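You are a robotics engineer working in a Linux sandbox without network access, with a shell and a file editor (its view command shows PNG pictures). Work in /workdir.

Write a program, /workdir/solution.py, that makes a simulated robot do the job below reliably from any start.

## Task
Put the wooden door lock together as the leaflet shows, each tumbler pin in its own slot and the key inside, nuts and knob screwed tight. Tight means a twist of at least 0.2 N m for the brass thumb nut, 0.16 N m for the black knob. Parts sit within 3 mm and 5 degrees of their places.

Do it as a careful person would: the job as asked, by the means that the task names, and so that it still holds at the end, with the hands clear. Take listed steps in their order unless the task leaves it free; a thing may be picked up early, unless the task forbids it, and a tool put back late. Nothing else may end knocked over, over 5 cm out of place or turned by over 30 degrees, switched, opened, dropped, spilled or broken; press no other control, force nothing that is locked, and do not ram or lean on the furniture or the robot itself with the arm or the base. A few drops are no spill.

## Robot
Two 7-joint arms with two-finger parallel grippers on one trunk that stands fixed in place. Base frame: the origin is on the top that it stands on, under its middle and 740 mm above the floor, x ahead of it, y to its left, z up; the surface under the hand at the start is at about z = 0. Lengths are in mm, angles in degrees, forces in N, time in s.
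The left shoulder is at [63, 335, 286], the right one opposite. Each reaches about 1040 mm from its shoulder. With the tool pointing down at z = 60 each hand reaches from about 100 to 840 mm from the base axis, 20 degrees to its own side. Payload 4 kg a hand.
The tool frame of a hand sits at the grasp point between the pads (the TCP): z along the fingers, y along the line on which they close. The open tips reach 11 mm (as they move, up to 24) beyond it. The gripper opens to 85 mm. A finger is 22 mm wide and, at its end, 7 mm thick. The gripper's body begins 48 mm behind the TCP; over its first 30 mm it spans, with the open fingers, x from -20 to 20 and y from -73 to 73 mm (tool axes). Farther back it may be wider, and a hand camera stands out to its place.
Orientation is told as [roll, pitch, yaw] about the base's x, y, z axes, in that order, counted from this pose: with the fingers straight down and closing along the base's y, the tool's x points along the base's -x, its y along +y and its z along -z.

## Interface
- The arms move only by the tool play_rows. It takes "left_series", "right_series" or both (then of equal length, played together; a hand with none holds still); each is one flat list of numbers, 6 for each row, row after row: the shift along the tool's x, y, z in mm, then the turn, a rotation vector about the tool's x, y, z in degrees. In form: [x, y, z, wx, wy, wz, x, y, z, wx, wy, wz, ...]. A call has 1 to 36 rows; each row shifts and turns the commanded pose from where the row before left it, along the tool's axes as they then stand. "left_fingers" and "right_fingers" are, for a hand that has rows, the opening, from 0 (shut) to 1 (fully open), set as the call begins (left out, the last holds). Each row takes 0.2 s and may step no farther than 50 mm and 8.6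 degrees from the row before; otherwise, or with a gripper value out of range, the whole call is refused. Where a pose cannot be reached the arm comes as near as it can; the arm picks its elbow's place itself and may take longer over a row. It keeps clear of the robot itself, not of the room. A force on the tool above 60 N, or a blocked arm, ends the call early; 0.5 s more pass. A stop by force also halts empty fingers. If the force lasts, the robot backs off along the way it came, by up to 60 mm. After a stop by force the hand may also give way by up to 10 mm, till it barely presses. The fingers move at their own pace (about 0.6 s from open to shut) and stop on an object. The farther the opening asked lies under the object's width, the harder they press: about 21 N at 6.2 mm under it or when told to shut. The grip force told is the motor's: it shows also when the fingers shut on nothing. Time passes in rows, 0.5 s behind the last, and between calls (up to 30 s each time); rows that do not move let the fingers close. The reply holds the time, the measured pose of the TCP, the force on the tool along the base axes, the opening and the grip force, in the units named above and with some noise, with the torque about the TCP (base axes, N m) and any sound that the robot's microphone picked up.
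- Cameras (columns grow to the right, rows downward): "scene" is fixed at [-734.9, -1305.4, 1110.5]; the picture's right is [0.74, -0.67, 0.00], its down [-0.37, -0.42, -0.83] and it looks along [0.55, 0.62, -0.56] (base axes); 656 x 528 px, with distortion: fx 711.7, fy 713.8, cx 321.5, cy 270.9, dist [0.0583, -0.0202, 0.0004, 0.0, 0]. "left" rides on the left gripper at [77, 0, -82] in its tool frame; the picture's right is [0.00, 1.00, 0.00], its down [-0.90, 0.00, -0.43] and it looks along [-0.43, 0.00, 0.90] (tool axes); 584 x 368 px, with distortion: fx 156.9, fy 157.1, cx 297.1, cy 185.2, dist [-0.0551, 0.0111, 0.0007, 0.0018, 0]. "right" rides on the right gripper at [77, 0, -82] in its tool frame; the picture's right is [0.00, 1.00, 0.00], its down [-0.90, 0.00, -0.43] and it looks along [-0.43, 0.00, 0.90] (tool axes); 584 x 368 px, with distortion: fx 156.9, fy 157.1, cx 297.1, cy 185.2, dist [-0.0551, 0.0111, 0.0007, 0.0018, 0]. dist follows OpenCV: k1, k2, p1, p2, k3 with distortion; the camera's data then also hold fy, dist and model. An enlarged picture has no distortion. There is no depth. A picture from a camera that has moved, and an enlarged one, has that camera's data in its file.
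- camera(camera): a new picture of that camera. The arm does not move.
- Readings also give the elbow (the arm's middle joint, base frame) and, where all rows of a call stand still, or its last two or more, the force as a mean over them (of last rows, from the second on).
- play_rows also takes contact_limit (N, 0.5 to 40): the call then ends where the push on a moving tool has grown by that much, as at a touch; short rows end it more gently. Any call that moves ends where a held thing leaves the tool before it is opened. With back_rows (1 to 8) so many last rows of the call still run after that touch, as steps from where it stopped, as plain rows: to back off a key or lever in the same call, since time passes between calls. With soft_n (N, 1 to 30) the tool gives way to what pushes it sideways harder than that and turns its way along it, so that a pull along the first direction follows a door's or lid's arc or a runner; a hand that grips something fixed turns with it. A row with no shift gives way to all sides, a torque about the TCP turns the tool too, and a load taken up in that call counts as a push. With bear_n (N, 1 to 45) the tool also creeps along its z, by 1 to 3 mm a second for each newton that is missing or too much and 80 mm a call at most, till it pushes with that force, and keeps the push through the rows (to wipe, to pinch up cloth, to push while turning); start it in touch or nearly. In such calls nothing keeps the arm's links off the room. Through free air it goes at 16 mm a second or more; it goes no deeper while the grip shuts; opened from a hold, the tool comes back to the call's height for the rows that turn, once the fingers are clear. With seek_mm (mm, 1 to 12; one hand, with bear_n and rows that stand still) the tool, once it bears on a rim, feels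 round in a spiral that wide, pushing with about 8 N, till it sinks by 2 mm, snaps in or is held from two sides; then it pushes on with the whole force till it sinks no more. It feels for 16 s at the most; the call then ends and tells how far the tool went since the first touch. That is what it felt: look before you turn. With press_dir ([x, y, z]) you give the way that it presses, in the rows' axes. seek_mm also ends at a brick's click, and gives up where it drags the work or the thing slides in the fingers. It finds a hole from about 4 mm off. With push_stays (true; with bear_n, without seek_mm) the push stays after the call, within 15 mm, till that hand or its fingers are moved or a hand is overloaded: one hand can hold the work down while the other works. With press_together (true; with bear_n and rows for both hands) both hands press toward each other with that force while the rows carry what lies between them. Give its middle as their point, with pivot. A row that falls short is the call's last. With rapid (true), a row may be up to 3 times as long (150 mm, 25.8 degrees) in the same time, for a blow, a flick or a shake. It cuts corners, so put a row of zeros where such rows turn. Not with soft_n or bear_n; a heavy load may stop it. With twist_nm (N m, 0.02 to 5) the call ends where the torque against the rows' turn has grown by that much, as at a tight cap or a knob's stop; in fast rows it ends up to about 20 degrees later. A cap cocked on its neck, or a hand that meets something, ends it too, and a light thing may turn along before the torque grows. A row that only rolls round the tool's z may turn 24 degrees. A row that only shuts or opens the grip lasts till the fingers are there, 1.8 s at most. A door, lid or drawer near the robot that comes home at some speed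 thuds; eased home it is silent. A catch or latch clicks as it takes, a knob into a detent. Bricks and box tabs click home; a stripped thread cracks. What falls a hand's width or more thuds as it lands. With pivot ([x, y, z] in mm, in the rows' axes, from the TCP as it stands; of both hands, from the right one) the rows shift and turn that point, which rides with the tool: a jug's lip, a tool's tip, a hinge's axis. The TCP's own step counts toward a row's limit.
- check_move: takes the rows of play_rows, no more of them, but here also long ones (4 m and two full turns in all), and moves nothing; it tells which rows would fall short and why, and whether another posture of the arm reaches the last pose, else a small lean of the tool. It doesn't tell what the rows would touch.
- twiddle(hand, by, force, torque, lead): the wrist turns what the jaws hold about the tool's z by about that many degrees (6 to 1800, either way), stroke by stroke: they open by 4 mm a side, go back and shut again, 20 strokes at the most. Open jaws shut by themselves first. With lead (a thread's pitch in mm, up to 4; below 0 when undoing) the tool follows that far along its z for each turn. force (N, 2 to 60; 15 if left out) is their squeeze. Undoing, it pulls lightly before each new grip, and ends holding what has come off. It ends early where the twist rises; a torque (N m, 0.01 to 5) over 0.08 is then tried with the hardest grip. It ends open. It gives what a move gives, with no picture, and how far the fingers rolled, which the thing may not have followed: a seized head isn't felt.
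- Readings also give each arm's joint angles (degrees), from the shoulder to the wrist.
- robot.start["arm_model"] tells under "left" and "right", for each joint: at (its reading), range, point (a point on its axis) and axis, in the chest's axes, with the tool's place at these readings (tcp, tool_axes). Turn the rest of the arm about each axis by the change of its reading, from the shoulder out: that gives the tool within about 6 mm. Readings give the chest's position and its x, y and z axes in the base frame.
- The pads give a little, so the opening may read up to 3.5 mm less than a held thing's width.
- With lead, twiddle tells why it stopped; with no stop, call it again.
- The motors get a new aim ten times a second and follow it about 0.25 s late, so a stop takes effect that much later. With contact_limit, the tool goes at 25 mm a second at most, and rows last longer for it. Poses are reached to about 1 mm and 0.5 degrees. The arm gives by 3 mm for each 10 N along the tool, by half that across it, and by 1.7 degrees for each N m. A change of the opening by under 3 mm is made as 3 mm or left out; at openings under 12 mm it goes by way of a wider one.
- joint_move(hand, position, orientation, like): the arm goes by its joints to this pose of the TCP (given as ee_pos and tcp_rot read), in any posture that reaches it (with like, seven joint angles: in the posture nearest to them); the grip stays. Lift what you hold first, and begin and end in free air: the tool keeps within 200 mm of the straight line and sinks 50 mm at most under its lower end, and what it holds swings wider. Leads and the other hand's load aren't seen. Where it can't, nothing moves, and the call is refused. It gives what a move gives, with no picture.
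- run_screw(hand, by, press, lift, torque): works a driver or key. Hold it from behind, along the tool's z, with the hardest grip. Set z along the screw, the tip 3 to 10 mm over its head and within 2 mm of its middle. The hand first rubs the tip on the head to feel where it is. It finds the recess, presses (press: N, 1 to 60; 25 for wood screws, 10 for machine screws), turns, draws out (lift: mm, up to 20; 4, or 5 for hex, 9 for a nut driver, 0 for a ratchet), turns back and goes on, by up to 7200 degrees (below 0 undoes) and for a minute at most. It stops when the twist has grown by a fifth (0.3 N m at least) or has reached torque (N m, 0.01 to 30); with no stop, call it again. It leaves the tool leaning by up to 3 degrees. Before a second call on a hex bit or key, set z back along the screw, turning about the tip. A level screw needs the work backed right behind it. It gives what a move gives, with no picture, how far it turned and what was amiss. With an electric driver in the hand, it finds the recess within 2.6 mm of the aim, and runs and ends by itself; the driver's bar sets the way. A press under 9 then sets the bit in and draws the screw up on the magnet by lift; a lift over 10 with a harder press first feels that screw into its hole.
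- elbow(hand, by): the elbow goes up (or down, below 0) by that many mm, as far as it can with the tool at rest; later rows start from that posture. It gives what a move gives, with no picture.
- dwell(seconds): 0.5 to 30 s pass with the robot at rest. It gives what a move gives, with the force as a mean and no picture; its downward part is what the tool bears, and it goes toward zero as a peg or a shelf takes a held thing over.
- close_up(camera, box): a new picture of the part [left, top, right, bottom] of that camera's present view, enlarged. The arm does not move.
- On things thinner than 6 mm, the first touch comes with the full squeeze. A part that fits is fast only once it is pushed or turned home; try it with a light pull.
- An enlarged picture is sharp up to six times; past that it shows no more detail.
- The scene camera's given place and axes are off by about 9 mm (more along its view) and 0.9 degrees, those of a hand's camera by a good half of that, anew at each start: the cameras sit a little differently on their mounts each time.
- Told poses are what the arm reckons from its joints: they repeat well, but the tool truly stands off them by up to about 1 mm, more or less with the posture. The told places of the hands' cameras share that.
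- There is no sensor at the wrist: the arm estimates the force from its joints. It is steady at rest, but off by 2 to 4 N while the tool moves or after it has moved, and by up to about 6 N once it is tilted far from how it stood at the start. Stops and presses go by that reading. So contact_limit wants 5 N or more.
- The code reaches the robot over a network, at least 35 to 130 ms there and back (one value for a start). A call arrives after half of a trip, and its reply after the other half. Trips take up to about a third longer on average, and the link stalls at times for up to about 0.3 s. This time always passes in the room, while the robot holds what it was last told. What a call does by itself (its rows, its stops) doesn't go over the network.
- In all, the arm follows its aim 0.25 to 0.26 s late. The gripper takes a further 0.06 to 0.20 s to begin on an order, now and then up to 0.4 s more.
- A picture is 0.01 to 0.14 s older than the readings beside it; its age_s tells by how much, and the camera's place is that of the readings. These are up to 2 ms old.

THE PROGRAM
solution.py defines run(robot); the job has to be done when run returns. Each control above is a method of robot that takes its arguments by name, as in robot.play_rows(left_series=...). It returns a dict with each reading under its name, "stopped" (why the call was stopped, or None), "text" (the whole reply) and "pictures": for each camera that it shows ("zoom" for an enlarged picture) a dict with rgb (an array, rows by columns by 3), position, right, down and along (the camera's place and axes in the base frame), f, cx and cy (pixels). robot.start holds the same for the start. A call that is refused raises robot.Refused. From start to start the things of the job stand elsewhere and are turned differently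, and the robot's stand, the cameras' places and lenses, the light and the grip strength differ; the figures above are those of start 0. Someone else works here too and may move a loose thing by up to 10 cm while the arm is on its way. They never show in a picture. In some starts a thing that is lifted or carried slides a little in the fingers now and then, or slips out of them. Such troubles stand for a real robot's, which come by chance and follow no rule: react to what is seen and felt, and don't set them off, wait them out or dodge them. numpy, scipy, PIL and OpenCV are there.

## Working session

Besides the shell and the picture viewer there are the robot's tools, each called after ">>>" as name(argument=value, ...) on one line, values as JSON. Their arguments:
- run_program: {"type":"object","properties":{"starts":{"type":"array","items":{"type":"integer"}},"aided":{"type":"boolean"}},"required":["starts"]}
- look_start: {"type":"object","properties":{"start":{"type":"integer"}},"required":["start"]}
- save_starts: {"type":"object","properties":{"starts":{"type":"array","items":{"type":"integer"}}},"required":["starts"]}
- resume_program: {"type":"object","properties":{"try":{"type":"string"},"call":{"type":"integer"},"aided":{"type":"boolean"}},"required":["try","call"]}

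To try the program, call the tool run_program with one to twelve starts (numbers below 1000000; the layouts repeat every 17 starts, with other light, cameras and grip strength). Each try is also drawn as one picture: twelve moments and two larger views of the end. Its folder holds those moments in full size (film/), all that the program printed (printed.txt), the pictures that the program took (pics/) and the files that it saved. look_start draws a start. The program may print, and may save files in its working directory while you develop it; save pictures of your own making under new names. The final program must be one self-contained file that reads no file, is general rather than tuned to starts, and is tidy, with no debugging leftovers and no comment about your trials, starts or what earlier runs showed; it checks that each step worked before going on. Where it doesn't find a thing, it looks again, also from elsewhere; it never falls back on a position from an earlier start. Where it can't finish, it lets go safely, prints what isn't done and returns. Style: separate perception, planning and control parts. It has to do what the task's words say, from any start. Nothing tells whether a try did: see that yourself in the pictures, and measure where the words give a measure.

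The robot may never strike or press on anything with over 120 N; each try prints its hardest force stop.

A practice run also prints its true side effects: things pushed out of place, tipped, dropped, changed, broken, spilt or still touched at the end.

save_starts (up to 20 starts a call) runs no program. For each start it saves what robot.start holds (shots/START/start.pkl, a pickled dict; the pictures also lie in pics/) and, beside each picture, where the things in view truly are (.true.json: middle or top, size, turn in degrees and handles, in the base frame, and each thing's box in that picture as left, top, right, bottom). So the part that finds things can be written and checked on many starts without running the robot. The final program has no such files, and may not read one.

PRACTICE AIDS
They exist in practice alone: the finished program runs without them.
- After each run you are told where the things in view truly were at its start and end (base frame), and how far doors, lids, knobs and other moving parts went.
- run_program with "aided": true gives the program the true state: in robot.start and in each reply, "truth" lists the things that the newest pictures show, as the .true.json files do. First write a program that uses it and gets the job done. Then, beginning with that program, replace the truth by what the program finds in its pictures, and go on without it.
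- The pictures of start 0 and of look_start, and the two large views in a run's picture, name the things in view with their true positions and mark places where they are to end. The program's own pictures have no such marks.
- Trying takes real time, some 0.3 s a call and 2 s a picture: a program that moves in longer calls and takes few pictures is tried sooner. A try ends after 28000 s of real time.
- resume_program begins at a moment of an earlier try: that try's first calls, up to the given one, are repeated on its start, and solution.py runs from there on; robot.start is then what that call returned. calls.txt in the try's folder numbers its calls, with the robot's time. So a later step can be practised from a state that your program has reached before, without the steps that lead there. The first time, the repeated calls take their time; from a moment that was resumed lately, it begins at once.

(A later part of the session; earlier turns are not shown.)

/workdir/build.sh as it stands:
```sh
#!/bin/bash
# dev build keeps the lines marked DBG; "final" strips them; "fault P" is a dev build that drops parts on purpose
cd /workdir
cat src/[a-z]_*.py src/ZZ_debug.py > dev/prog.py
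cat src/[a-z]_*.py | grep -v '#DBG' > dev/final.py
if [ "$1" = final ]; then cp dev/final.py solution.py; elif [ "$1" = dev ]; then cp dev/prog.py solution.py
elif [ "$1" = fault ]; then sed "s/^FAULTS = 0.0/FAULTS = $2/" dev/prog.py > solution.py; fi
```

View /workdir/pics/a.png

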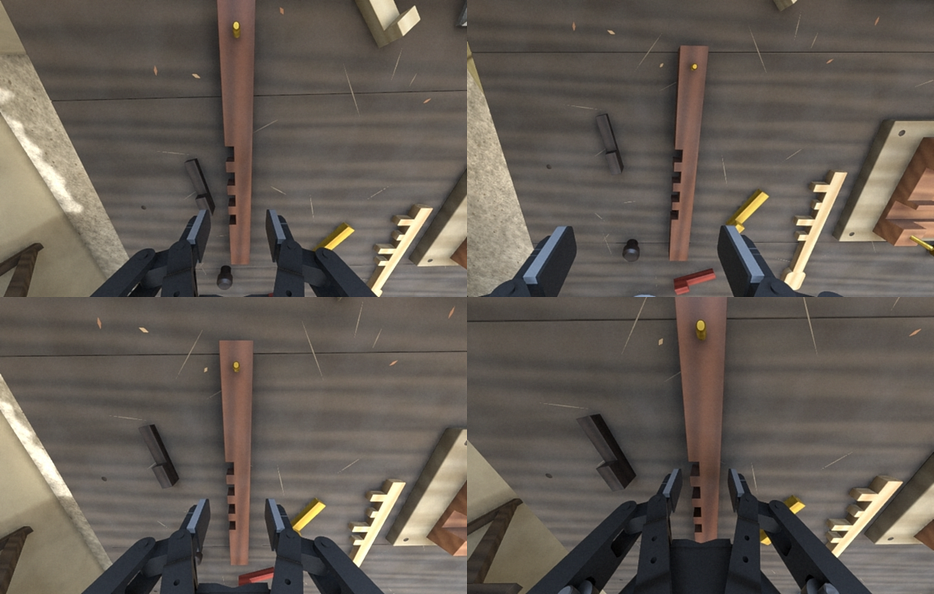

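View /workdir/pics/b.png

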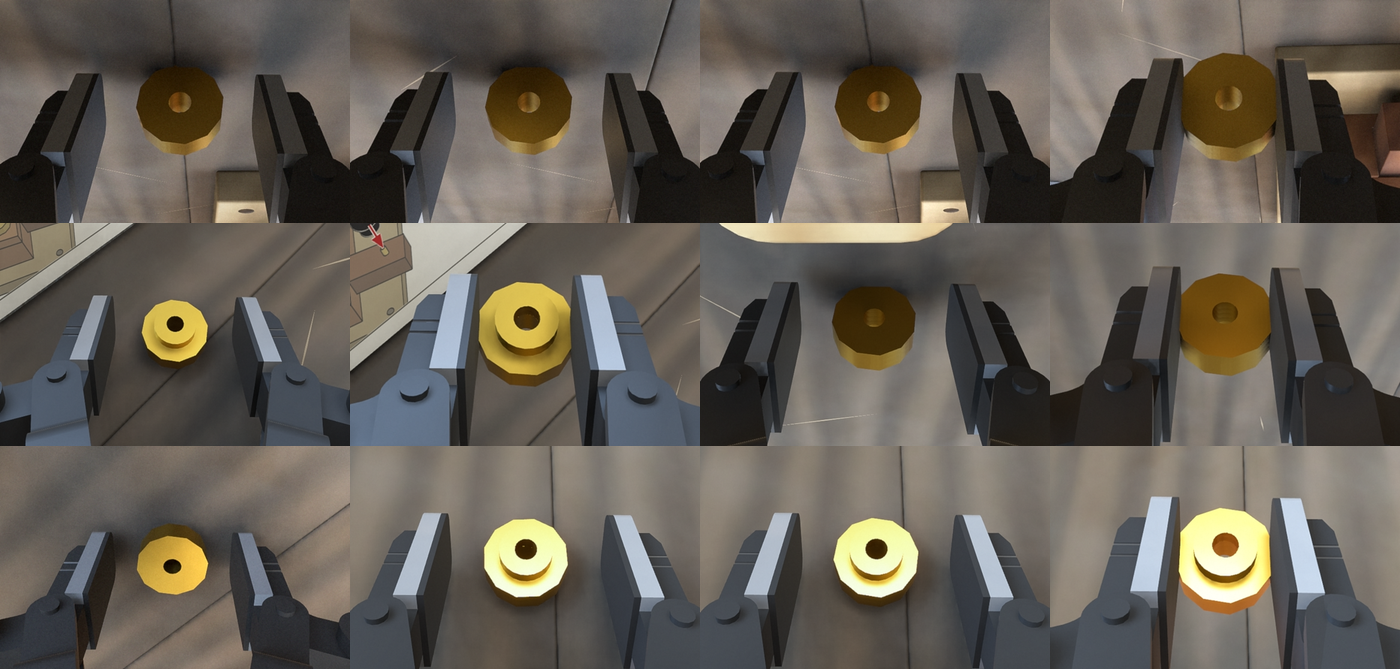

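```bash
cd /workdir; cp solution.py dev/final_036.py; cp -r src dev/src_036; ./build.sh dev; df -h /workdir | tail -1
```

```text
/dev/vda        252G   21G   61G  26% /
```

>>> run_program(starts=[92,93,94,95,96,97,98,99,100,101,102,103])

```text
start 92: the program ran to its end; ended at 1702 s after 1176 calls; force stops 0; side effects: none; picture: runs/037_start92/film.png
truly, at the start (base frame, mm): notched sliding bar middle [375.0, 155.0, 18.0], turned 0.0 degrees; red tumbler pin middle [513.0, -111.0, 12.0], turned -161.0 degrees; cream tumbler pin middle [352.0, 345.0, 12.0], turned 63.0 degrees; black tumbler pin middle [357.0, 246.0, 12.0], turned 85.0 degrees; yellow tumbler pin middle [201.0, -73.0, 12.0], turned -105.0 degrees; toothed wooden key middle [284.0, 89.0, 6.0], turned -4.0 degrees; lock front board middle [326.0, -588.0, 15.0], turned 170.0 degrees; brass thumb nut middle [499.0, -327.0, 7.0], turned -19.0 degrees; brass thumb nut middle [476.0, -263.0, 7.0], turned -178.0 degrees; brass thumb nut middle [571.0, -494.0, 7.0], turned 99.0 degrees; brass thumb nut middle [558.0, -440.0, 7.0], turned 49.0 degrees; black knob middle [574.0, 200.0, 16.0], turned 150.0 degrees; lock leaflet middle [663.0, -160.0, 133.0], turned -87.0 degrees; cover bead middle [345.0, -731.0, 6.0], turned 0.0 degrees; cover bead middle [345.0, -795.0, 6.0], turned 0.0 degrees
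truly, at the end (base frame, mm): notched sliding bar middle [315.0, -254.0, 42.0], turned -90.0 degrees; red tumbler pin middle [360.0, -195.0, 36.0], turned -90.0 degrees; cream tumbler pin middle [360.0, -225.0, 36.0], turned -90.0 degrees; black tumbler pin middle [360.0, -255.0, 36.0], turned -90.0 degrees; yellow tumbler pin middle [359.0, -285.0, 36.0], turned -90.0 degrees; toothed wooden key middle [357.0, -191.0, 42.0], turned -90.0 degrees; lock front board middle [346.0, -240.0, 64.0], turned -90.0 degrees; brass thumb nut middle [404.0, -328.0, 68.0], turned -51.0 degrees; brass thumb nut middle [404.0, -152.0, 68.0], turned 175.0 degrees; brass thumb nut middle [286.0, -152.0, 68.0], turned 127.0 degrees; brass thumb nut middle [286.0, -328.0, 68.0], turned 38.0 degrees; black knob middle [316.0, -384.0, 64.0], turned -135.0 degrees
The nut is tight: 0.46 N m.
The nut is tight: 0.59 N m.
The nut is tight: 0.45 N m.
The nut is tight: 0.53 N m.
The knob is tight: 0.44 N m.
The lock is together.

start 93: the program ran to its end; ended at 1843 s after 1252 calls; force stops 0; side effects: none; picture: runs/037_start93/film.png
truly, at the start (base frame, mm): notched sliding bar middle [136.0, 50.0, 18.0], turned 91.0 degrees; red tumbler pin middle [411.0, 80.0, 12.0], turned 175.0 degrees; cream tumbler pin middle [321.0, 107.0, 12.0], turned -114.0 degrees; black tumbler pin middle [354.0, 3.0, 12.0], turned -106.0 degrees; yellow tumbler pin middle [218.0, 45.0, 12.0], turned 178.0 degrees; toothed wooden key middle [398.0, -163.0, 6.0], turned -70.0 degrees; lock front board middle [928.0, -18.0, 15.0], turned -5.0 degrees; brass thumb nut middle [762.0, 223.0, 7.0], turned -66.0 degrees; brass thumb nut middle [476.0, 145.0, 7.0], turned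 28.0 degrees; brass thumb nut middle [849.0, 172.0, 7.0], turned -128.0 degrees; brass thumb nut middle [712.0, -181.0, 7.0], turned 176.0 degrees; black knob middle [168.0, -133.0, 16.0], turned 79.0 degrees; lock leaflet middle [516.0, 324.0, 133.0], turned -2.0 degrees
truly, at the end (base frame, mm): notched sliding bar middle [604.0, -35.0, 42.0], turned 0.0 degrees; red tumbler pin middle [545.0, 9.0, 36.0], turned 1.0 degrees; cream tumbler pin middle [575.0, 11.0, 36.0], turned 1.0 degrees; black tumbler pin middle [605.0, 10.0, 36.0], turned 1.0 degrees; yellow tumbler pin middle [635.0, 10.0, 36.0], turned 1.0 degrees; toothed wooden key middle [542.0, 7.0, 42.0], turned 0.0 degrees; lock front board middle [591.0, -4.0, 64.0], turned 0.0 degrees; brass thumb nut middle [678.0, 54.0, 68.0], turned -125.0 degrees; brass thumb nut middle [502.0, 54.0, 69.0], turned 7.0 degrees; brass thumb nut middle [502.0, -64.0, 68.0], turned 177.0 degrees; brass thumb nut middle [678.0, -64.0, 68.0], turned 166.0 degrees; black knob middle [734.0, -36.0, 64.0], turned 120.0 degrees; lock leaflet middle [516.0, 324.0, 133.0], turned -2.0 degrees
Trying again: the right arm was stopped: stopped (right hand): the held thing left the tool; the commanded pose is now the measured one.
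The nut is tight: 0.30 N m.
The nut is tight: 0.36 N m.
The nut is tight: 0.46 N m.
The nut is tight: 0.47 N m.
The knob is tight: 0.45 N m.
The lock is together.

start 94: the program ran to its end; ended at 1597 s after 1113 calls; force stops 0; side effects: none; picture: runs/037_start94/film.png
truly, at the start (base frame, mm): notched sliding bar middle [360.0, 271.0, 18.0], turned -1.0 degrees; red tumbler pin middle [167.0, 54.0, 12.0], turned -117.0 degrees; cream tumbler pin middle [475.0, 355.0, 12.0], turned 94.0 degrees; black tumbler pin middle [241.0, 347.0, 12.0], turned -71.0 degrees; yellow tumbler pin middle [331.0, 192.0, 12.0], turned 107.0 degrees; toothed wooden key middle [403.0, 48.0, 6.0], turned -170.0 degrees; lock front board middle [302.0, -462.0, 15.0], turned 73.0 degrees; brass thumb nut middle [575.0, -429.0, 7.0], turned -132.0 degrees; brass thumb nut middle [496.0, -275.0, 7.0], turned 27.0 degrees; brass thumb nut middle [470.0, -73.0, 7.0], turned -99.0 degrees; brass thumb nut middle [494.0, -175.0, 7.0], turned 33.0 degrees; black knob middle [323.0, 409.0, 16.0], turned -80.0 degrees; lock leaflet middle [641.0, -85.0, 133.0], turned -89.0 degrees
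truly, at the end (base frame, mm): notched sliding bar middle [315.0, -154.0, 42.0], turned -90.0 degrees; red tumbler pin middle [360.0, -95.0, 36.0], turned -90.0 degrees; cream tumbler pin middle [359.0, -125.0, 36.0], turned -90.0 degrees; black tumbler pin middle [360.0, -155.0, 36.0], turned -90.0 degrees; yellow tumbler pin middle [360.0, -185.0, 36.0], turned -90.0 degrees; toothed wooden key middle [357.0, -91.0, 42.0], turned -90.0 degrees; lock front board middle [345.0, -140.0, 64.0], turned -90.0 degrees; brass thumb nut middle [404.0, -228.0, 68.0], turned -128.0 degrees; brass thumb nut middle [286.0, -52.0, 68.0], turned 80.0 degrees; brass thumb nut middle [286.0, -228.0, 68.0], turned 170.0 degrees; brass thumb nut middle [404.0, -52.0, 68.0], turned 28.0 degrees; black knob middle [314.0, -284.0, 64.0], turned -170.0 degrees; louvre slat middle [320.0, -760.0, 30.0], turned 76.0 degrees
Trying again: the left arm was stopped: stopped in row 5 (left hand): the held thing left the tool; the commanded pose is now the measured one.
Trying again: the left arm was stopped: stopped in row 4 (left hand): the held thing left the tool; the commanded pose is now the measured one.
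The nut is tight: 0.54 N m.
The nut is tight: 0.55 N m.
The nut is tight: 0.46 N m.
The nut is tight: 0.51 N m.
The knob is tight: 0.43 N m.
The lock is together.

start 95: the program ran to its end; ended at 1577 s after 1019 calls; force stops 0; side effects: none; picture: runs/037_start95/film.png
truly, at the start (base frame, mm): notched sliding bar middle [484.0, 288.0, 18.0], turned -5.0 degrees; red tumbler pin middle [155.0, 214.0, 12.0], turned 167.0 degrees; cream tumbler pin middle [518.0, 450.0, 12.0], turned 124.0 degrees; black tumbler pin middle [192.0, 333.0, 12.0], turned -108.0 degrees; yellow tumbler pin middle [336.0, 410.0, 12.0], turned -156.0 degrees; toothed wooden key middle [302.0, 97.0, 6.0], turned 16.0 degrees; lock front board middle [237.0, -427.0, 15.0], turned -103.0 degrees; brass thumb nut middle [498.0, -124.0, 7.0], turned 142.0 degrees; brass thumb nut middle [507.0, -279.0, 7.0], turned 156.0 degrees; brass thumb nut middle [428.0, -457.0, 7.0], turned -42.0 degrees; brass thumb nut middle [642.0, -410.0, 7.0], turned -123.0 degrees; black knob middle [482.0, 51.0, 16.0], turned 31.0 degrees; lock leaflet middle [654.0, -131.0, 133.0], turned -86.0 degrees; cover bead middle [345.0, -631.0, 6.0], turned 0.0 degrees
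truly, at the end (base frame, mm): notched sliding bar middle [315.0, -155.0, 42.0], turned -90.0 degrees; red tumbler pin middle [359.0, -95.0, 36.0], turned -89.0 degrees; cream tumbler pin middle [359.0, -125.0, 36.0], turned -89.0 degrees; black tumbler pin middle [359.0, -155.0, 36.0], turned -90.0 degrees; yellow tumbler pin middle [360.0, -185.0, 36.0], turned -90.0 degrees; toothed wooden key middle [357.0, -91.0, 42.0], turned -90.0 degrees; lock front board middle [345.0, -141.0, 64.0], turned -90.0 degrees; brass thumb nut middle [404.0, -52.0, 69.0], turned 130.0 degrees; brass thumb nut middle [404.0, -228.0, 68.0], turned 146.0 degrees; brass thumb nut middle [286.0, -228.0, 68.0], turned -16.0 degrees; brass thumb nut middle [286.0, -52.0, 68.0], turned -48.0 degrees; black knob middle [314.0, -285.0, 64.0], turned -15.0 degrees
The nut is tight: 0.44 N m.
The nut is tight: 0.46 N m.
The nut is tight: 0.44 N m.
The nut is tight: 0.41 N m.
The knob is tight: 0.36 N m.
The lock is together.

start 96: the program ran to its end; ended at 1817 s after 1261 calls; force stops 0; side effects: none; picture: runs/037_start96/film.png
truly, at the start (base frame, mm): notched sliding bar middle [419.0, 335.0, 18.0], turned -13.0 degrees; red tumbler pin middle [218.0, -156.0, 12.0], turned -153.0 degrees; cream tumbler pin middle [386.0, 101.0, 12.0], turned -67.0 degrees; black tumbler pin middle [131.0, 201.0, 12.0], turned 126.0 degrees; yellow tumbler pin middle [506.0, 110.0, 12.0], turned 18.0 degrees; toothed wooden key middle [518.0, -124.0, 6.0], turned -89.0 degrees; lock front board middle [294.0, -569.0, 15.0], turned 124.0 degrees; brass thumb nut middle [196.0, -269.0, 7.0], turned -143.0 degrees; brass thumb nut middle [500.0, -345.0, 7.0], turned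 -16.0 degrees; brass thumb nut middle [459.0, -510.0, 7.0], turned 25.0 degrees; brass thumb nut middle [650.0, -470.0, 7.0], turned 167.0 degrees; black knob middle [218.0, 102.0, 16.0], turned 177.0 degrees; lock leaflet middle [670.0, -166.0, 133.0], turned -93.0 degrees; cover bead middle [345.0, -731.0, 6.0], turned 0.0 degrees
truly, at the end (base frame, mm): notched sliding bar middle [315.0, -255.0, 42.0], turned -90.0 degrees; red tumbler pin middle [359.0, -195.0, 36.0], turned -90.0 degrees; cream tumbler pin middle [362.0, -225.0, 36.0], turned -90.0 degrees; black tumbler pin middle [360.0, -255.0, 36.0], turned -90.0 degrees; yellow tumbler pin middle [360.0, -285.0, 36.0], turned -90.0 degrees; toothed wooden key middle [357.0, -191.0, 42.0], turned -90.0 degrees; lock front board middle [346.0, -240.0, 64.0], turned -90.0 degrees; brass thumb nut middle [404.0, -328.0, 68.0], turned 119.0 degrees; brass thumb nut middle [286.0, -328.0, 68.0], turned -8.0 degrees; brass thumb nut middle [286.0, -152.0, 68.0], turned -172.0 degrees; brass thumb nut middle [404.0, -152.0, 69.0], turned -164.0 degrees; black knob middle [314.0, -385.0, 64.0], turned 95.0 degrees
The nut is tight: 0.45 N m.
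Trying again: the nut can't be made out in the hand.
The nut is tight: 0.42 N m.
The nut is tight: 0.36 N m.
The nut is tight: 0.37 N m.
Trying again: the right arm was stopped: stopped (right hand): the held thing left the tool; the commanded pose is now the measured one.
Trying again: the right arm was stopped: stopped (right hand): the held thing left the tool; the commanded pose is now the measured one.
The knob is tight: 0.37 N m.
The lock is together.

start 97: the program ran to its end; ended at 1531 s after 1060 calls; force stops 0; side effects: none; picture: runs/037_start97/film.png
truly, at the start (base frame, mm): notched sliding bar middle [418.0, 392.0, 18.0], turned -166.0 degrees; red tumbler pin middle [408.0, 205.0, 12.0], turned -101.0 degrees; cream tumbler pin middle [218.0, 13.0, 12.0], turned -49.0 degrees; black tumbler pin middle [208.0, 250.0, 12.0], turned -28.0 degrees; yellow tumbler pin middle [470.0, -58.0, 12.0], turned -4.0 degrees; toothed wooden key middle [385.0, 99.0, 6.0], turned -4.0 degrees; lock front board middle [279.0, -448.0, 15.0], turned -69.0 degrees; brass thumb nut middle [534.0, -24.0, 7.0], turned 7.0 degrees; brass thumb nut middle [528.0, -138.0, 7.0], turned -69.0 degrees; brass thumb nut middle [516.0, -318.0, 7.0], turned -25.0 degrees; brass thumb nut middle [159.0, -228.0, 7.0], turned -78.0 degrees; black knob middle [610.0, 221.0, 16.0], turned -106.0 degrees; lock leaflet middle [679.0, -141.0, 133.0], turned -91.0 degrees
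truly, at the end (base frame, mm): notched sliding bar middle [315.0, -155.0, 42.0], turned -90.0 degrees; red tumbler pin middle [360.0, -95.0, 36.0], turned -90.0 degrees; cream tumbler pin middle [360.0, -125.0, 36.0], turned -90.0 degrees; black tumbler pin middle [359.0, -155.0, 36.0], turned -90.0 degrees; yellow tumbler pin middle [359.0, -185.0, 36.0], turned -90.0 degrees; toothed wooden key middle [357.0, -92.0, 42.0], turned -90.0 degrees; lock front board middle [346.0, -140.0, 64.0], turned 90.0 degrees; brass thumb nut middle [286.0, -228.0, 68.0], turned -46.0 degrees; brass thumb nut middle [404.0, -52.0, 69.0], turned -68.0 degrees; brass thumb nut middle [404.0, -228.0, 68.0], turned -33.0 degrees; brass thumb nut middle [286.0, -52.0, 69.0], turned -85.0 degrees; black knob middle [314.0, -285.0, 64.0], turned -166.0 degrees; louvre slat middle [320.0, -760.0, 30.0], turned 76.0 degrees
The nut is tight: 0.39 N m.
The nut is tight: 0.43 N m.
The nut is tight: 0.41 N m.
The nut is tight: 0.40 N m.
The knob is tight: 0.39 N m.
The lock is together.

start 98: the program ran to its end; ended at 1644 s after 1078 calls; force stops 0; side effects: none; picture: runs/037_start98/film.png
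truly, at the start (base frame, mm): notched sliding bar middle [393.0, 312.0, 18.0], turned -3.0 degrees; red tumbler pin middle [480.0, 97.0, 12.0], turned -120.0 degrees; cream tumbler pin middle [233.0, 173.0, 12.0], turned -108.0 degrees; black tumbler pin middle [219.0, 45.0, 12.0], turned -54.0 degrees; yellow tumbler pin middle [422.0, 404.0, 12.0], turned 36.0 degrees; toothed wooden key middle [389.0, 17.0, 6.0], turned 4.0 degrees; lock front board middle [482.0, -523.0, 15.0], turned -20.0 degrees; brass thumb nut middle [488.0, -280.0, 7.0], turned -88.0 degrees; brass thumb nut middle [478.0, -177.0, 7.0], turned -43.0 degrees; brass thumb nut middle [209.0, -406.0, 7.0], turned -38.0 degrees; brass thumb nut middle [480.0, -354.0, 7.0], turned 39.0 degrees; black knob middle [476.0, 234.0, 16.0], turned -91.0 degrees; lock leaflet middle [665.0, -114.0, 133.0], turned -93.0 degrees; cover bead middle [345.0, -681.0, 6.0], turned 0.0 degrees
truly, at the end (base frame, mm): notched sliding bar middle [315.0, -206.0, 42.0], turned -90.0 degrees; red tumbler pin middle [360.0, -145.0, 36.0], turned -90.0 degrees; cream tumbler pin middle [360.0, -175.0, 36.0], turned -90.0 degrees; black tumbler pin middle [361.0, -205.0, 36.0], turned -90.0 degrees; yellow tumbler pin middle [360.0, -235.0, 36.0], turned -90.0 degrees; toothed wooden key middle [357.0, -142.0, 42.0], turned -90.0 degrees; lock front board middle [345.0, -190.0, 64.0], turned 90.0 degrees; brass thumb nut middle [286.0, -278.0, 68.0], turned -123.0 degrees; brass thumb nut middle [404.0, -102.0, 68.0], turned -61.0 degrees; brass thumb nut middle [286.0, -102.0, 68.0], turned -23.0 degrees; brass thumb nut middle [404.0, -278.0, 68.0], turned 21.0 degrees; black knob middle [314.0, -336.0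, 64.0], turned -146.0 degrees
The nut is tight: 0.56 N m.
The nut is tight: 0.49 N m.
The nut is tight: 0.42 N m.
The nut is tight: 0.50 N m.
Trying again: the right arm was stopped: stopped (right hand): the held thing left the tool; the commanded pose is now the measured one.
The knob is tight: 0.41 N m.
The lock is together.

start 99: the program ran to its end; ended at 1760 s after 1131 calls; force stops 0; side effects: none; picture: runs/037_start99/film.png
truly, at the start (base frame, mm): notched sliding bar middle [492.0, 299.0, 18.0], turned 26.0 degrees; red tumbler pin middle [416.0, 160.0, 12.0], turned -20.0 degrees; cream tumbler pin middle [421.0, 436.0, 12.0], turned 118.0 degrees; black tumbler pin middle [195.0, -84.0, 12.0], turned 31.0 degrees; toothed wooden key middle [365.0, 70.0, 6.0], turned -2.0 degrees; lock front board middle [243.0, -417.0, 15.0], turned 110.0 degrees; brass thumb nut middle [481.0, -156.0, 7.0], turned -147.0 degrees; brass thumb nut middle [454.0, -289.0, 7.0], turned 37.0 degrees; brass thumb nut middle [562.0, -463.0, 7.0], turned 169.0 degrees; brass thumb nut middle [647.0, -376.0, 7.0], turned -1.0 degrees; lock leaflet middle [628.0, -98.0, 133.0], turned -94.0 degrees; cover bead middle [345.0, -631.0, 6.0], turned 0.0 degrees; cover bead middle [345.0, -695.0, 6.0], turned 0.0 degrees; corner peg middle [472.0, -769.0, 35.0], turned -90.0 degrees; louvre slat middle [320.0, -760.0, 30.0], turned 76.0 degrees; button peg middle [508.0, -769.0, 27.0], turned -90.0 degrees
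truly, at the end (base frame, mm): notched sliding bar middle [315.0, -156.0, 42.0], turned -90.0 degrees; red tumbler pin middle [360.0, -95.0, 36.0], turned -90.0 degrees; cream tumbler pin middle [359.0, -125.0, 36.0], turned -90.0 degrees; toothed wooden key middle [357.0, -91.0, 42.0], turned -90.0 degrees; lock front board middle [344.0, -140.0, 64.0], turned 90.0 degrees; brass thumb nut middle [404.0, -52.0, 68.0], turned -151.0 degrees; brass thumb nut middle [286.0, -228.0, 68.0], turned 39.0 degrees; brass thumb nut middle [404.0, -228.0, 68.0], turned 171.0 degrees; brass thumb nut middle [286.0, -52.0, 68.0], turned 83.0 degrees; black knob middle [314.0, -286.0, 64.0], turned 33.0 degrees
Trying again: the left arm was stopped: stopped (left hand): the held thing left the tool; the commanded pose is now the measured one.
The nut is tight: 0.52 N m.
The nut is tight: 0.40 N m.
The nut is tight: 0.54 N m.
The nut is tight: 0.48 N m.
The knob is tight: 0.45 N m.
The lock is together.

start 100: the program did not end by itself; ended at 109 s after 40 calls; force stops 0; side effects: none; picture: runs/037_start100/film.png
truly, at the start (base frame, mm): notched sliding bar middle [274.0, 706.0, 18.0], turned -88.0 degrees; red tumbler pin middle [564.0, 598.0, 12.0], turned 176.0 degrees; cream tumbler pin middle [180.0, 613.0, 12.0], turned -9.0 degrees; black tumbler pin middle [362.0, 817.0, 12.0], turned -27.0 degrees; yellow tumbler pin middle [452.0, 856.0, 12.0], turned -137.0 degrees; toothed wooden key middle [386.0, 486.0, 6.0], turned 167.0 degrees; lock front board middle [186.0, 0.0, 15.0], turned -118.0 degrees; brass thumb nut middle [480.0, 312.0, 7.0], turned 110.0 degrees; brass thumb nut middle [484.0, 176.0, 7.0], turned 54.0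 degrees; brass thumb nut middle [479.0, 18.0, 7.0], turned 120.0 degrees; brass thumb nut middle [515.0, -48.0, 7.0], turned -134.0 degrees; black knob middle [413.0, 694.0, 16.0], turned 115.0 degrees; cover bead middle [345.0, -231.0, 6.0], turned 0.0 degrees; cover bead middle [345.0, -295.0, 6.0], turned 0.0 degrees; lock leaflet middle [656.0, 318.0, 133.0], turned -88.0 degrees
truly, at the end (base frame, mm): notched sliding bar middle [274.0, 706.0, 18.0], turned -88.0 degrees; red tumbler pin middle [564.0, 598.0, 12.0], turned 176.0 degrees; cream tumbler pin middle [180.0, 613.0, 12.0], turned -9.0 degrees; black tumbler pin middle [362.0, 817.0, 12.0], turned -27.0 degrees; yellow tumbler pin middle [452.0, 856.0, 12.0], turned -137.0 degrees; toothed wooden key middle [386.0, 486.0, 6.0], turned 167.0 degrees; lock front board middle [186.0, 0.0, 15.0], turned -118.0 degrees; brass thumb nut middle [480.0, 312.0, 7.0], turned 110.0 degrees; brass thumb nut middle [484.0, 176.0, 7.0], turned 54.0 degrees; brass thumb nut middle [479.0, 18.0, 7.0], turned 120.0 degrees; brass thumb nut middle [515.0, -48.0, 7.0], turned -134.0 degrees; black knob middle [413.0, 694.0, 16.0], turned 115.0 degrees; louvre slat middle [320.0, -360.0, 30.0], turned 76.0 degrees; louvre slat middle [320.0, -390.0, 30.0], turned 76.0 degrees; louvre slat middle [320.0, -420.0, 30.0], turned 76.0 degrees; louvre slat middle [320.0, -450.0, 30.0], turned 76.0 degrees

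start 101: the program ran to its end; ended at 1795 s after 1218 calls; force stops 0; side effects: none; picture: runs/037_start101/film.png
truly, at the start (base frame, mm): notched sliding bar middle [428.0, 344.0, 18.0], turned -14.0 degrees; red tumbler pin middle [388.0, 188.0, 12.0], turned 132.0 degrees; cream tumbler pin middle [273.0, 191.0, 12.0], turned -88.0 degrees; black tumbler pin middle [189.0, 354.0, 12.0], turned -143.0 degrees; yellow tumbler pin middle [204.0, 120.0, 12.0], turned -14.0 degrees; toothed wooden key middle [364.0, 57.0, 6.0], turned -1.0 degrees; lock front board middle [222.0, -434.0, 15.0], turned 73.0 degrees; brass thumb nut middle [546.0, -389.0, 7.0], turned -87.0 degrees; brass thumb nut middle [486.0, -149.0, 7.0], turned -160.0 degrees; brass thumb nut middle [473.0, -232.0, 7.0], turned 10.0 degrees; brass thumb nut middle [443.0, -280.0, 7.0], turned 180.0 degrees; black knob middle [472.0, 129.0, 16.0], turned -54.0 degrees; lock leaflet middle [631.0, -89.0, 133.0], turned -91.0 degrees
truly, at the end (base frame, mm): notched sliding bar middle [265.0, -154.0, 42.0], turned -90.0 degrees; red tumbler pin middle [309.0, -95.0, 36.0], turned -90.0 degrees; cream tumbler pin middle [310.0, -125.0, 36.0], turned -90.0 degrees; black tumbler pin middle [310.0, -155.0, 36.0], turned -90.0 degrees; yellow tumbler pin middle [311.0, -185.0, 36.0], turned -90.0 degrees; toothed wooden key middle [307.0, -91.0, 42.0], turned -90.0 degrees; lock front board middle [295.0, -140.0, 64.0], turned 90.0 degrees; brass thumb nut middle [236.0, -52.0, 69.0], turned -50.0 degrees; brass thumb nut middle [354.0, -52.0, 69.0], turned -165.0 degrees; brass thumb nut middle [236.0, -228.0, 68.0], turned -24.0 degrees; brass thumb nut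 middle [354.0, -228.0, 69.0], turned 153.0 degrees; black knob middle [264.0, -284.0, 64.0], turned -100.0 degrees; louvre slat middle [270.0, -760.0, 30.0], turned 76.0 degrees; cover bead middle [295.0, -631.0, 6.0], turned 0.0 degrees; louvre slat middle [270.0, -790.0, 30.0], turned 76.0 degrees; cover bead middle [295.0, -695.0, 6.0], turned 0.0 degrees
Trying again: the fingers met something on their way to the bar.
Trying again: the left arm was stopped: stopped (left hand): the held thing left the tool; the commanded pose is now the measured one.
The nut is tight: 0.27 N m.
The nut is tight: 0.28 N m.
The nut is tight: 0.32 N m.
The nut is tight: 0.29 N m.
The knob is tight: 0.26 N m.
The lock is together.

start 102: the program ran to its end; ended at 1884 s after 1391 calls; force stops 0; side effects: none; picture: runs/037_start102/film.png
truly, at the start (base frame, mm): notched sliding bar middle [447.0, 275.0, 18.0], turned 3.0 degrees; red tumbler pin middle [469.0, 53.0, 12.0], turned -162.0 degrees; cream tumbler pin middle [180.0, 76.0, 12.0], turned 168.0 degrees; black tumbler pin middle [366.0, 193.0, 12.0], turned 105.0 degrees; yellow tumbler pin middle [500.0, -41.0, 12.0], turned -51.0 degrees; toothed wooden key middle [295.0, -24.0, 6.0], turned 4.0 degrees; lock front board middle [216.0, -513.0, 15.0], turned -59.0 degrees; brass thumb nut middle [489.0, -383.0, 7.0], turned -28.0 degrees; brass thumb nut middle [498.0, -466.0, 7.0], turned -67.0 degrees; brass thumb nut middle [498.0, -239.0, 7.0], turned -20.0 degrees; brass thumb nut middle [185.0, -256.0, 7.0], turned 135.0 degrees; black knob middle [207.0, 239.0, 16.0], turned 56.0 degrees; lock leaflet middle [678.0, -223.0, 133.0], turned -89.0 degrees; cover bead middle [345.0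, -731.0, 6.0], turned 0.0 degrees
truly, at the end (base frame, mm): notched sliding bar middle [315.0, -257.0, 42.0], turned -90.0 degrees; red tumbler pin middle [360.0, -195.0, 36.0], turned -90.0 degrees; cream tumbler pin middle [360.0, -225.0, 36.0], turned -90.0 degrees; black tumbler pin middle [359.0, -255.0, 36.0], turned -90.0 degrees; yellow tumbler pin middle [360.0, -285.0, 36.0], turned -90.0 degrees; toothed wooden key middle [357.0, -191.0, 42.0], turned -90.0 degrees; lock front board middle [345.0, -240.0, 64.0], turned 90.0 degrees; brass thumb nut middle [286.0, -328.0, 69.0], turned -35.0 degrees; brass thumb nut middle [404.0, -328.0, 69.0], turned -74.0 degrees; brass thumb nut middle [404.0, -152.0, 69.0], turned -11.0 degrees; brass thumb nut middle [286.0, -152.0, 69.0], turned 126.0 degrees; black knob middle [314.0, -386.0, 64.0], turned -33.0 degrees
The nut is tight: 0.28 N m.
The nut is tight: 0.27 N m.
The nut is tight: 0.26 N m.
The nut is tight: 0.26 N m.
The knob is tight: 0.24 N m.
The knob is tight: 0.27 N m.
The lock is together.

start 103: the program ran to its end; ended at 1735 s after 1159 calls; force stops 0; side effects: none; picture: runs/037_start103/film.png
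truly, at the start (base frame, mm): notched sliding bar middle [162.0, 78.0, 18.0], turned 94.0 degrees; red tumbler pin middle [263.0, 105.0, 12.0], turned -95.0 degrees; cream tumbler pin middle [80.0, -24.0, 12.0], turned -169.0 degrees; black tumbler pin middle [444.0, 145.0, 12.0], turned 14.0 degrees; yellow tumbler pin middle [249.0, 154.0, 12.0], turned -114.0 degrees; toothed wooden key middle [359.0, 53.0, 6.0], turned -90.0 degrees; lock front board middle [933.0, -72.0, 15.0], turned 115.0 degrees; brass thumb nut middle [676.0, 152.0, 7.0], turned -80.0 degrees; brass thumb nut middle [527.0, 135.0, 7.0], turned -27.0 degrees; brass thumb nut middle [729.0, -200.0, 7.0], turned -138.0 degrees; brass thumb nut middle [782.0, -106.0, 7.0], turned 98.0 degrees; black knob middle [72.0, 122.0, 16.0], turned -59.0 degrees; lock leaflet middle [481.0, 313.0, 133.0], turned 1.0 degrees
truly, at the end (base frame, mm): notched sliding bar middle [604.0, -34.0, 42.0], turned 0.0 degrees; red tumbler pin middle [545.0, 9.0, 36.0], turned 0.0 degrees; black tumbler pin middle [605.0, 9.0, 36.0], turned 0.0 degrees; yellow tumbler pin middle [635.0, 11.0, 36.0], turned 0.0 degrees; toothed wooden key middle [542.0, 7.0, 42.0], turned 0.0 degrees; lock front board middle [591.0, -5.0, 64.0], turned -180.0 degrees; brass thumb nut middle [678.0, 54.0, 68.0], turned -126.0 degrees; brass thumb nut middle [502.0, 54.0, 68.0], turned -40.0 degrees; brass thumb nut middle [678.0, -64.0, 68.0], turned -156.0 degrees; brass thumb nut middle [502.0, -64.0, 68.0], turned 83.0 degrees; black knob middle [734.0, -35.0, 64.0], turned -116.0 degrees; lock leaflet middle [481.0, 313.0, 133.0], turned 1.0 degrees
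Trying again: the left arm was stopped: stopped (left hand): the held thing left the tool; the commanded pose is now the measured one.
The nut is tight: 0.47 N m.
The nut is tight: 0.52 N m.
The nut is tight: 0.47 N m.
The nut is tight: 0.50 N m.
The knob is tight: 0.47 N m.
The lock is together.
```

```bash
cd /workdir; ls runs | tail -15; ls runs/037_start100; cat runs/037_start100/printed.txt; tail -20 runs/037_start100/log.txt; tail -8 runs/037_start100/calls.txt
```

```text
036_start89
036_start90
036_start91
037_start100
037_start101
037_start102
037_start103
037_start92
037_start93
037_start94
037_start95
037_start96
037_start97
037_start98
037_start99
calls.txt
film
film.png
k
log.txt
pics
printed.txt
solution.py
    0.0 #4 lock [340.62 267.66 -0.26 | 0.27 0.85 -90.18] 0.79
   22.3 #7 view 0.9
   30.6 #9 view 0.37
   38.4 #11 view 0.9
   46.3 #13 view 0.91
   51.6 #15 view 0.86
   51.6 #15 MOUNT [-0.95 0.63 -11.12 | 0.04 -0.72 -0.03] [343.99 259.61 -0.01 | -0.00 0.00 -90.21]
   61.5 #18 view 0.87
   68.7 #20 view 0.84
   75.1 #22 view 0.85
   83.2 #24 view 0.85
   83.2 #24 MOUNT [-3.52 3.25 -0.64 | -0.44 -0.54 -0.51] [345.34 259.86 0.01 | -0.00 -0.00 -90.04]
  108.9 #40 kept 001_stock
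  108.9 #40 stock front board [186.77 -0.29 0.43 | 0.17 0.08 61.77] 0.71
  108.9 #40 stock bar [273.20 704.87 -0.28 | -0.19 0.14 -88.33] 0.87
  108.9 #40 stock key [385.62 484.80 0.28 | 0.12 0.06 167.22] 0.82
  108.9 #40 stock yellow pin [451.80 854.42 -0.01 | 0.02 0.06 -137.48] 0.73
  108.9 #40 stock red pin [564.18 595.78 -0.05 | -0.01 0.00 175.63] 0.86
  108.9 #40 stock cream pin [179.93 613.18 0.08 | 0.04 -0.02 -8.70] 0.85
33 98.2 s close_up
34 101.4 s joint_move
35 103.7 s joint_move
36 103.7 s close_up
37 106.5 s joint_move
38 106.6 s close_up
39 108.9 s joint_move
40 108.9 s close_up
```

```bash
cd /workdir; wc -l src/*.py; cat src/ZZ_debug.py; cat build.sh; grep -n "stock" src/e_job.py | head -60
```

```text
    93 src/ZZ_debug.py
   396 src/a_models.py
   671 src/b_perception.py
   523 src/c_planning.py
   256 src/d_control.py
   670 src/e_job.py
  2609 total


import pickle, time, os, sys
np.set_printoptions(suppress=True, precision=2, linewidth=200)
_LINK = []
def note(*a):
    t = _LINK[0].readings["time_s"] if _LINK else 0
    with open("log.txt", "a") as f:
        print(f"{t:7.1f} #{_CALLS[0]}", *[np.round(x, 2) if isinstance(x, (float, np.floating)) else x for x in a], file=f)
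def pack(p):
    return dict(rgb=p.rgb, f=p.lens.focal[0], cx=p.lens.centre[0], cy=p.lens.centre[1], tool=p.tool, mount=p.camera.mount, opening=p.opening)
def unpack(d):
    cam = Camera.__new__(Camera); cam.mount = d["mount"]; cam.told_mount = d["mount"]; cam.lens = Lens(d)
    e = d["tool"] @ d["mount"]
    return Picture(dict(d, position=e[:3, 3], right=e[:3, 0], down=e[:3, 1], along=e[:3, 2]), cam, d["tool"][:3, 3], d.get("opening", 85))
_N = [0]
def keep(name, pictures, **more):
    _N[0] += 1
    os.makedirs("k", exist_ok=True)
    pickle.dump(dict(more, pictures=[pack(p) for p in pictures], truth=_LINK[0].readings.get("truth")), open(f"k/{_N[0]:03d}_{name}.pkl", "wb"))
    note("kept", f"{_N[0]:03d}_{name}")
def show(pose):
    t = to_twist(pose)
    return "[%.2f %.2f %.2f | %.2f %.2f %.2f]" % tuple(t)

_CALLS = [0]
def heard(control, reply):
    _CALLS[0] += 1
    for line in reply.get("text", "").split("\n"):
        if any(w in line.lower() for w in ("sound", "heard", "thud", "click", "crack")):
            note("  HEARD", line)

def save_state(shop, handling=None):
    os.makedirs("st", exist_ok=True)
    start = {k: v for k, v in shop.link.robot.start.items() if k != "pictures"}
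    start["pictures"] = {s: dict(shop.link.robot.start["pictures"][s], rgb=np.zeros((368, 584, 0), np.uint8)) for s in shop.arms}
    d = dict(start=start, readings={k: v for k, v in shop.link.readings.items() if k != "pictures"}, lock=shop.lock, leaflet=shop.leaflet, bench=shop.bench, parks={a.side: j for a, j in shop.parks.items()},
             mounts={s: a.camera.mount for s, a in shop.arms.items()}, aims={s: a.aim for s, a in shop.arms.items()},
             parts=[(p.pose, next((i for i, s in enumerate(SEATS) if s is p.seat), None)) for p in shop.parts], calls=_CALLS[0])
    if handling:
        T = handling.transfer
        d["handling"] = (T.side, shop.parts.index(T.part), T.width, tuple(T.pick), tuple(T.put), next((i for i, s in enumerate(SEATS) if s is T.seat), None), handling.held, handling.opening)
    pickle.dump(d, open(f"st/{_CALLS[0]:04d}{'h' if handling else ''}.pkl", "wb"))

def load_state(robot, d):
    class Proxy:
        start = d["start"]
        def __getattr__(self, name): return getattr(robot, name)
    job = Job(Proxy()); shop = job.shop
    shop.link.readings.update(d["readings"]); _CALLS[0] = d["calls"]
    shop.lock, shop.leaflet, shop.bench = d["lock"], d["leaflet"], d["bench"]
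    for s, a in shop.arms.items():
        shop.parks[a], a.camera.mount, a.aim = d["parks"][s], d["mounts"][s], d["aims"][s]
    for p, (pose, i) in zip(shop.parts, d["parts"]):
        p.pose, p.seat = pose, None if i is None else SEATS[i]
    handling = None
    if "handling" in d:
        side, k, width, pick, put, i, held, opening = d["handling"]
        handling = Handling(shop, job.scout, Transfer(0, side, shop.parts[k], width, Access(*pick), Access(*put), None if i is None else SEATS[i]))
        handling.held, handling.opening = held, opening
    return job, handling

FAULTS = 0.0
_RNG = np.random.default_rng()
_DROPS = Counter()
def inject(h):
    """Practice only: let the part fall somewhere along its way."""
    name = h.part.kind.name
    if h.seat is None or _DROPS[name] >= (2 if name == "nut" else 1) or _RNG.random() > FAULTS:
        return
    _DROPS[name] += 1
    arm, put = h.arm, h.transfer.put
    router = Router(h.shop.room(arm, parked=False), arm.joints, put.posture, arm.opening, h.load())
    way = [arm.joints] + next(router.ways())
    at = _RNG.uniform(0.35, 1.0) * (len(way) - 1); i = min(int(at), len(way) - 2)
    for stop in way[1:i + 1] + [way[i] + (at - i) * (way[i + 1] - way[i])]:
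        arm.swing_to(stop)
    tilted = lifted(arm.aim, _RNG.uniform(5, 40)) @ spin(_RNG.normal(size=3) * (1, 1, 0), 9.0 if h.part.kind.shape.radius < 60 else 3.0)
    if router.room.hand_clearance(tilted, 60, h.load()) > 8 and arm.kinematics.stretch(tilted) < 700:
        arm.move(tilted)
    arm.set_fingers(min(85, h.transfer.width + 8)); arm.set_fingers(0)
    raise Setback("INJECTED drop")

def true_of(kind, place):
    word = {"front board": "front board", "bar": "sliding bar", "key": "key", "nut": "nut", "knob": "knob"}.get(kind.name, kind.name.replace(" pin", " tumbler"))
    T = [t for t in _LINK[0].readings.get("truth") or [] if word in t["name"]]
    T = sorted(T, key=lambda t: norm(np.array(t["centre"][:2]) - place[:2]))[:1]
    return [{k: v for k, v in t.items() if k not in ("name", "box", "size", "handles", "boxes")} for t in T]

def true_yaw(s):
    if "truth" not in _LINK[0].robot.start: return ""
    T = [t for t in _LINK[0].call("camera", camera=s.arm.side).get("truth") or [] if ("nut" in t["name"] or "knob" in t["name"]) and norm(np.array(t["centre"][:2]) - s.point[:2]) < 6]
    return "true yaw %s z %s" % (T[0]["yaw"], T[0]["centre"][2]) if T else "unseen"
#!/bin/bash
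# dev build keeps the lines marked DBG; "final" strips them; "fault P" is a dev build that drops parts on purpose
cd /workdir
cat src/[a-z]_*.py src/ZZ_debug.py > dev/prog.py
cat src/[a-z]_*.py | grep -v '#DBG' > dev/final.py
if [ "$1" = final ]; then cp dev/final.py solution.py; elif [ "$1" = dev ]; then cp dev/prog.py solution.py
elif [ "$1" = fault ]; then sed "s/^FAULTS = 0.0/FAULTS = $2/" dev/prog.py > solution.py; fi
202:        keep("stock", pictures, lock=shop.lock, leaflet=shop.leaflet, low=BENCH_RIM - 16, high=BENCH_REAR)  #DBG
205:            note("stock", part.kind.name, seen.support and show(seen.pose), seen.support)  #DBG
```

```bash
cd /workdir; ls -la runs/037_start100 runs/037_start100/k; cat runs/037_start100/calls.txt | head -50; head -30 runs/037_start101/log.txt
```

```text
runs/037_start100:
total 1848
drwxr-xr-x   5 agent agent    4096 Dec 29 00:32 .
drwxr-xr-x 122 agent agent    4096 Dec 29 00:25 ..
-rw-r--r--   1 agent agent     789 Jan  1  1970 calls.txt
drwxr-xr-x   2 agent agent    4096 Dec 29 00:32 film
-rw-r--r--   1 agent agent 1722823 Jan  1  1970 film.png
drwxr-xr-x   2 agent agent    4096 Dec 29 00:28 k
-rw-r--r--   1 agent agent     912 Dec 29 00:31 log.txt
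drwxr-xr-x   2 agent agent    4096 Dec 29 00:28 pics
-rw-r--r--   1 agent agent       0 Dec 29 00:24 printed.txt
-rw-r--r--   1 agent agent  136985 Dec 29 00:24 solution.py

runs/037_start100/k:
total 5104
drwxr-xr-x 2 agent agent    4096 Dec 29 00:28 .
drwxr-xr-x 5 agent agent    4096 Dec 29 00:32 ..
-rw-r--r-- 1 agent agent 5217286 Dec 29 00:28 001_stock.pkl
1 0.1 s camera
2 0.1 s camera
3 8.8 s close_up
4 11.2 s close_up
5 18.0 s joint_move
6 22.3 s joint_move
7 22.4 s close_up
8 30.6 s joint_move
9 30.7 s close_up
10 38.4 s joint_move
11 38.5 s close_up
12 46.3 s joint_move
13 46.4 s close_up
14 51.6 s joint_move
15 51.6 s close_up
16 58.1 s joint_move
17 61.5 s joint_move
18 61.5 s close_up
19 68.7 s joint_move
20 68.8 s close_up
21 75.1 s joint_move
22 75.1 s close_up
23 83.2 s joint_move
24 83.3 s close_up
25 88.8 s joint_move
26 88.9 s close_up
27 91.9 s joint_move
28 92.0 s close_up
29 92.0 s close_up
30 95.7 s joint_move
31 95.8 s close_up
32 98.1 s joint_move
33 98.2 s close_up
34 101.4 s joint_move
35 103.7 s joint_move
36 103.7 s close_up
37 106.5 s joint_move
38 106.6 s close_up
39 108.9 s joint_move
40 108.9 s close_up
    0.0 #4 lock [303.98 -135.08 0.51 | 0.92 -0.21 -89.72] 0.91
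   23.9 #7 view 0.93
   32.1 #9 view 0.93
   40.5 #11 view 0.93
   48.3 #13 view 0.94
   48.3 #13 MOUNT [-2.17 -5.45 2.58 | 0.64 -0.59 -0.07] [295.29 -139.23 0.00 | 0.00 0.00 -89.97]
   60.0 #16 view 0.91
   68.0 #18 view 0.95
   74.6 #20 view 0.95
   82.7 #22 view 0.9
   82.7 #22 MOUNT [3.14 1.88 3.91 | 0.23 -0.22 0.17] [294.75 -139.87 0.00 | 0.00 0.00 -90.10]
  110.4 #38 kept 001_stock
  110.4 #38 stock front board [221.46 -433.66 -0.31 | 0.11 0.14 73.03] 0.86
  110.4 #38 stock bar [428.43 344.57 -0.26 | 0.00 0.09 -14.30] 0.9
  110.4 #38 stock key [363.90 56.72 -0.39 | -0.06 0.03 -0.74] 0.69
  110.4 #38 stock yellow pin [203.98 120.17 0.06 | -0.01 0.06 -13.87] 0.85
  110.4 #38 stock red pin [388.20 189.21 -0.02 | -0.01 -0.02 131.34] 0.84
  110.4 #38 stock cream pin [273.04 190.64 0.16 | 0.00 0.06 -87.95] 0.99
  110.4 #38 stock black pin [187.92 353.96 -0.10 | -0.13 -0.02 -142.41] 0.88
  110.4 #38 stock nut [473.06 -232.49 0.10 | -0.01 -0.01 -90.10] 0.98
  110.4 #38 stock nut [442.79 -279.93 -0.02 | 0.01 0.02 -90.11] 0.92
  110.4 #38 stock nut [545.17 -389.91 0.01 | 0.01 0.00 -90.11] 0.9
  110.4 #38 stock nut [485.37 -148.84 -0.01 | -0.02 -0.01 -90.09] 0.91
  110.4 #38 stock knob [471.67 129.90 -0.07 | -0.00 0.01 -90.10] 0.91
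  110.4 #38 PLAN bar left  tilt 0.0 (0, 0, 40, None) 3.38 50
  147.5 #41 resting bar [-0.59 -0.37 -0.05 | 0.05 0.10 0.15] 0.85
  147.5 #41 kept 002_resting
  150.8 #43   play left stopped in row 8 (left hand): the force on the tool changed by as much as was asked; the commanded pose now lies on the row's line, as far along as the tool got [0.6, -0.6, 0.0] [-0.06, 0.08, 0.08] 50.4
  150.8 #43 SETBACK the fingers met something on their way to the bar [442.50 340.80 43.70 | -178.53 22.24 -0.18] 50.4
  157.6 #49 resting bar [-2.47 2.34 -0.01 | 0.00 -0.01 -1.83] 0.05
```

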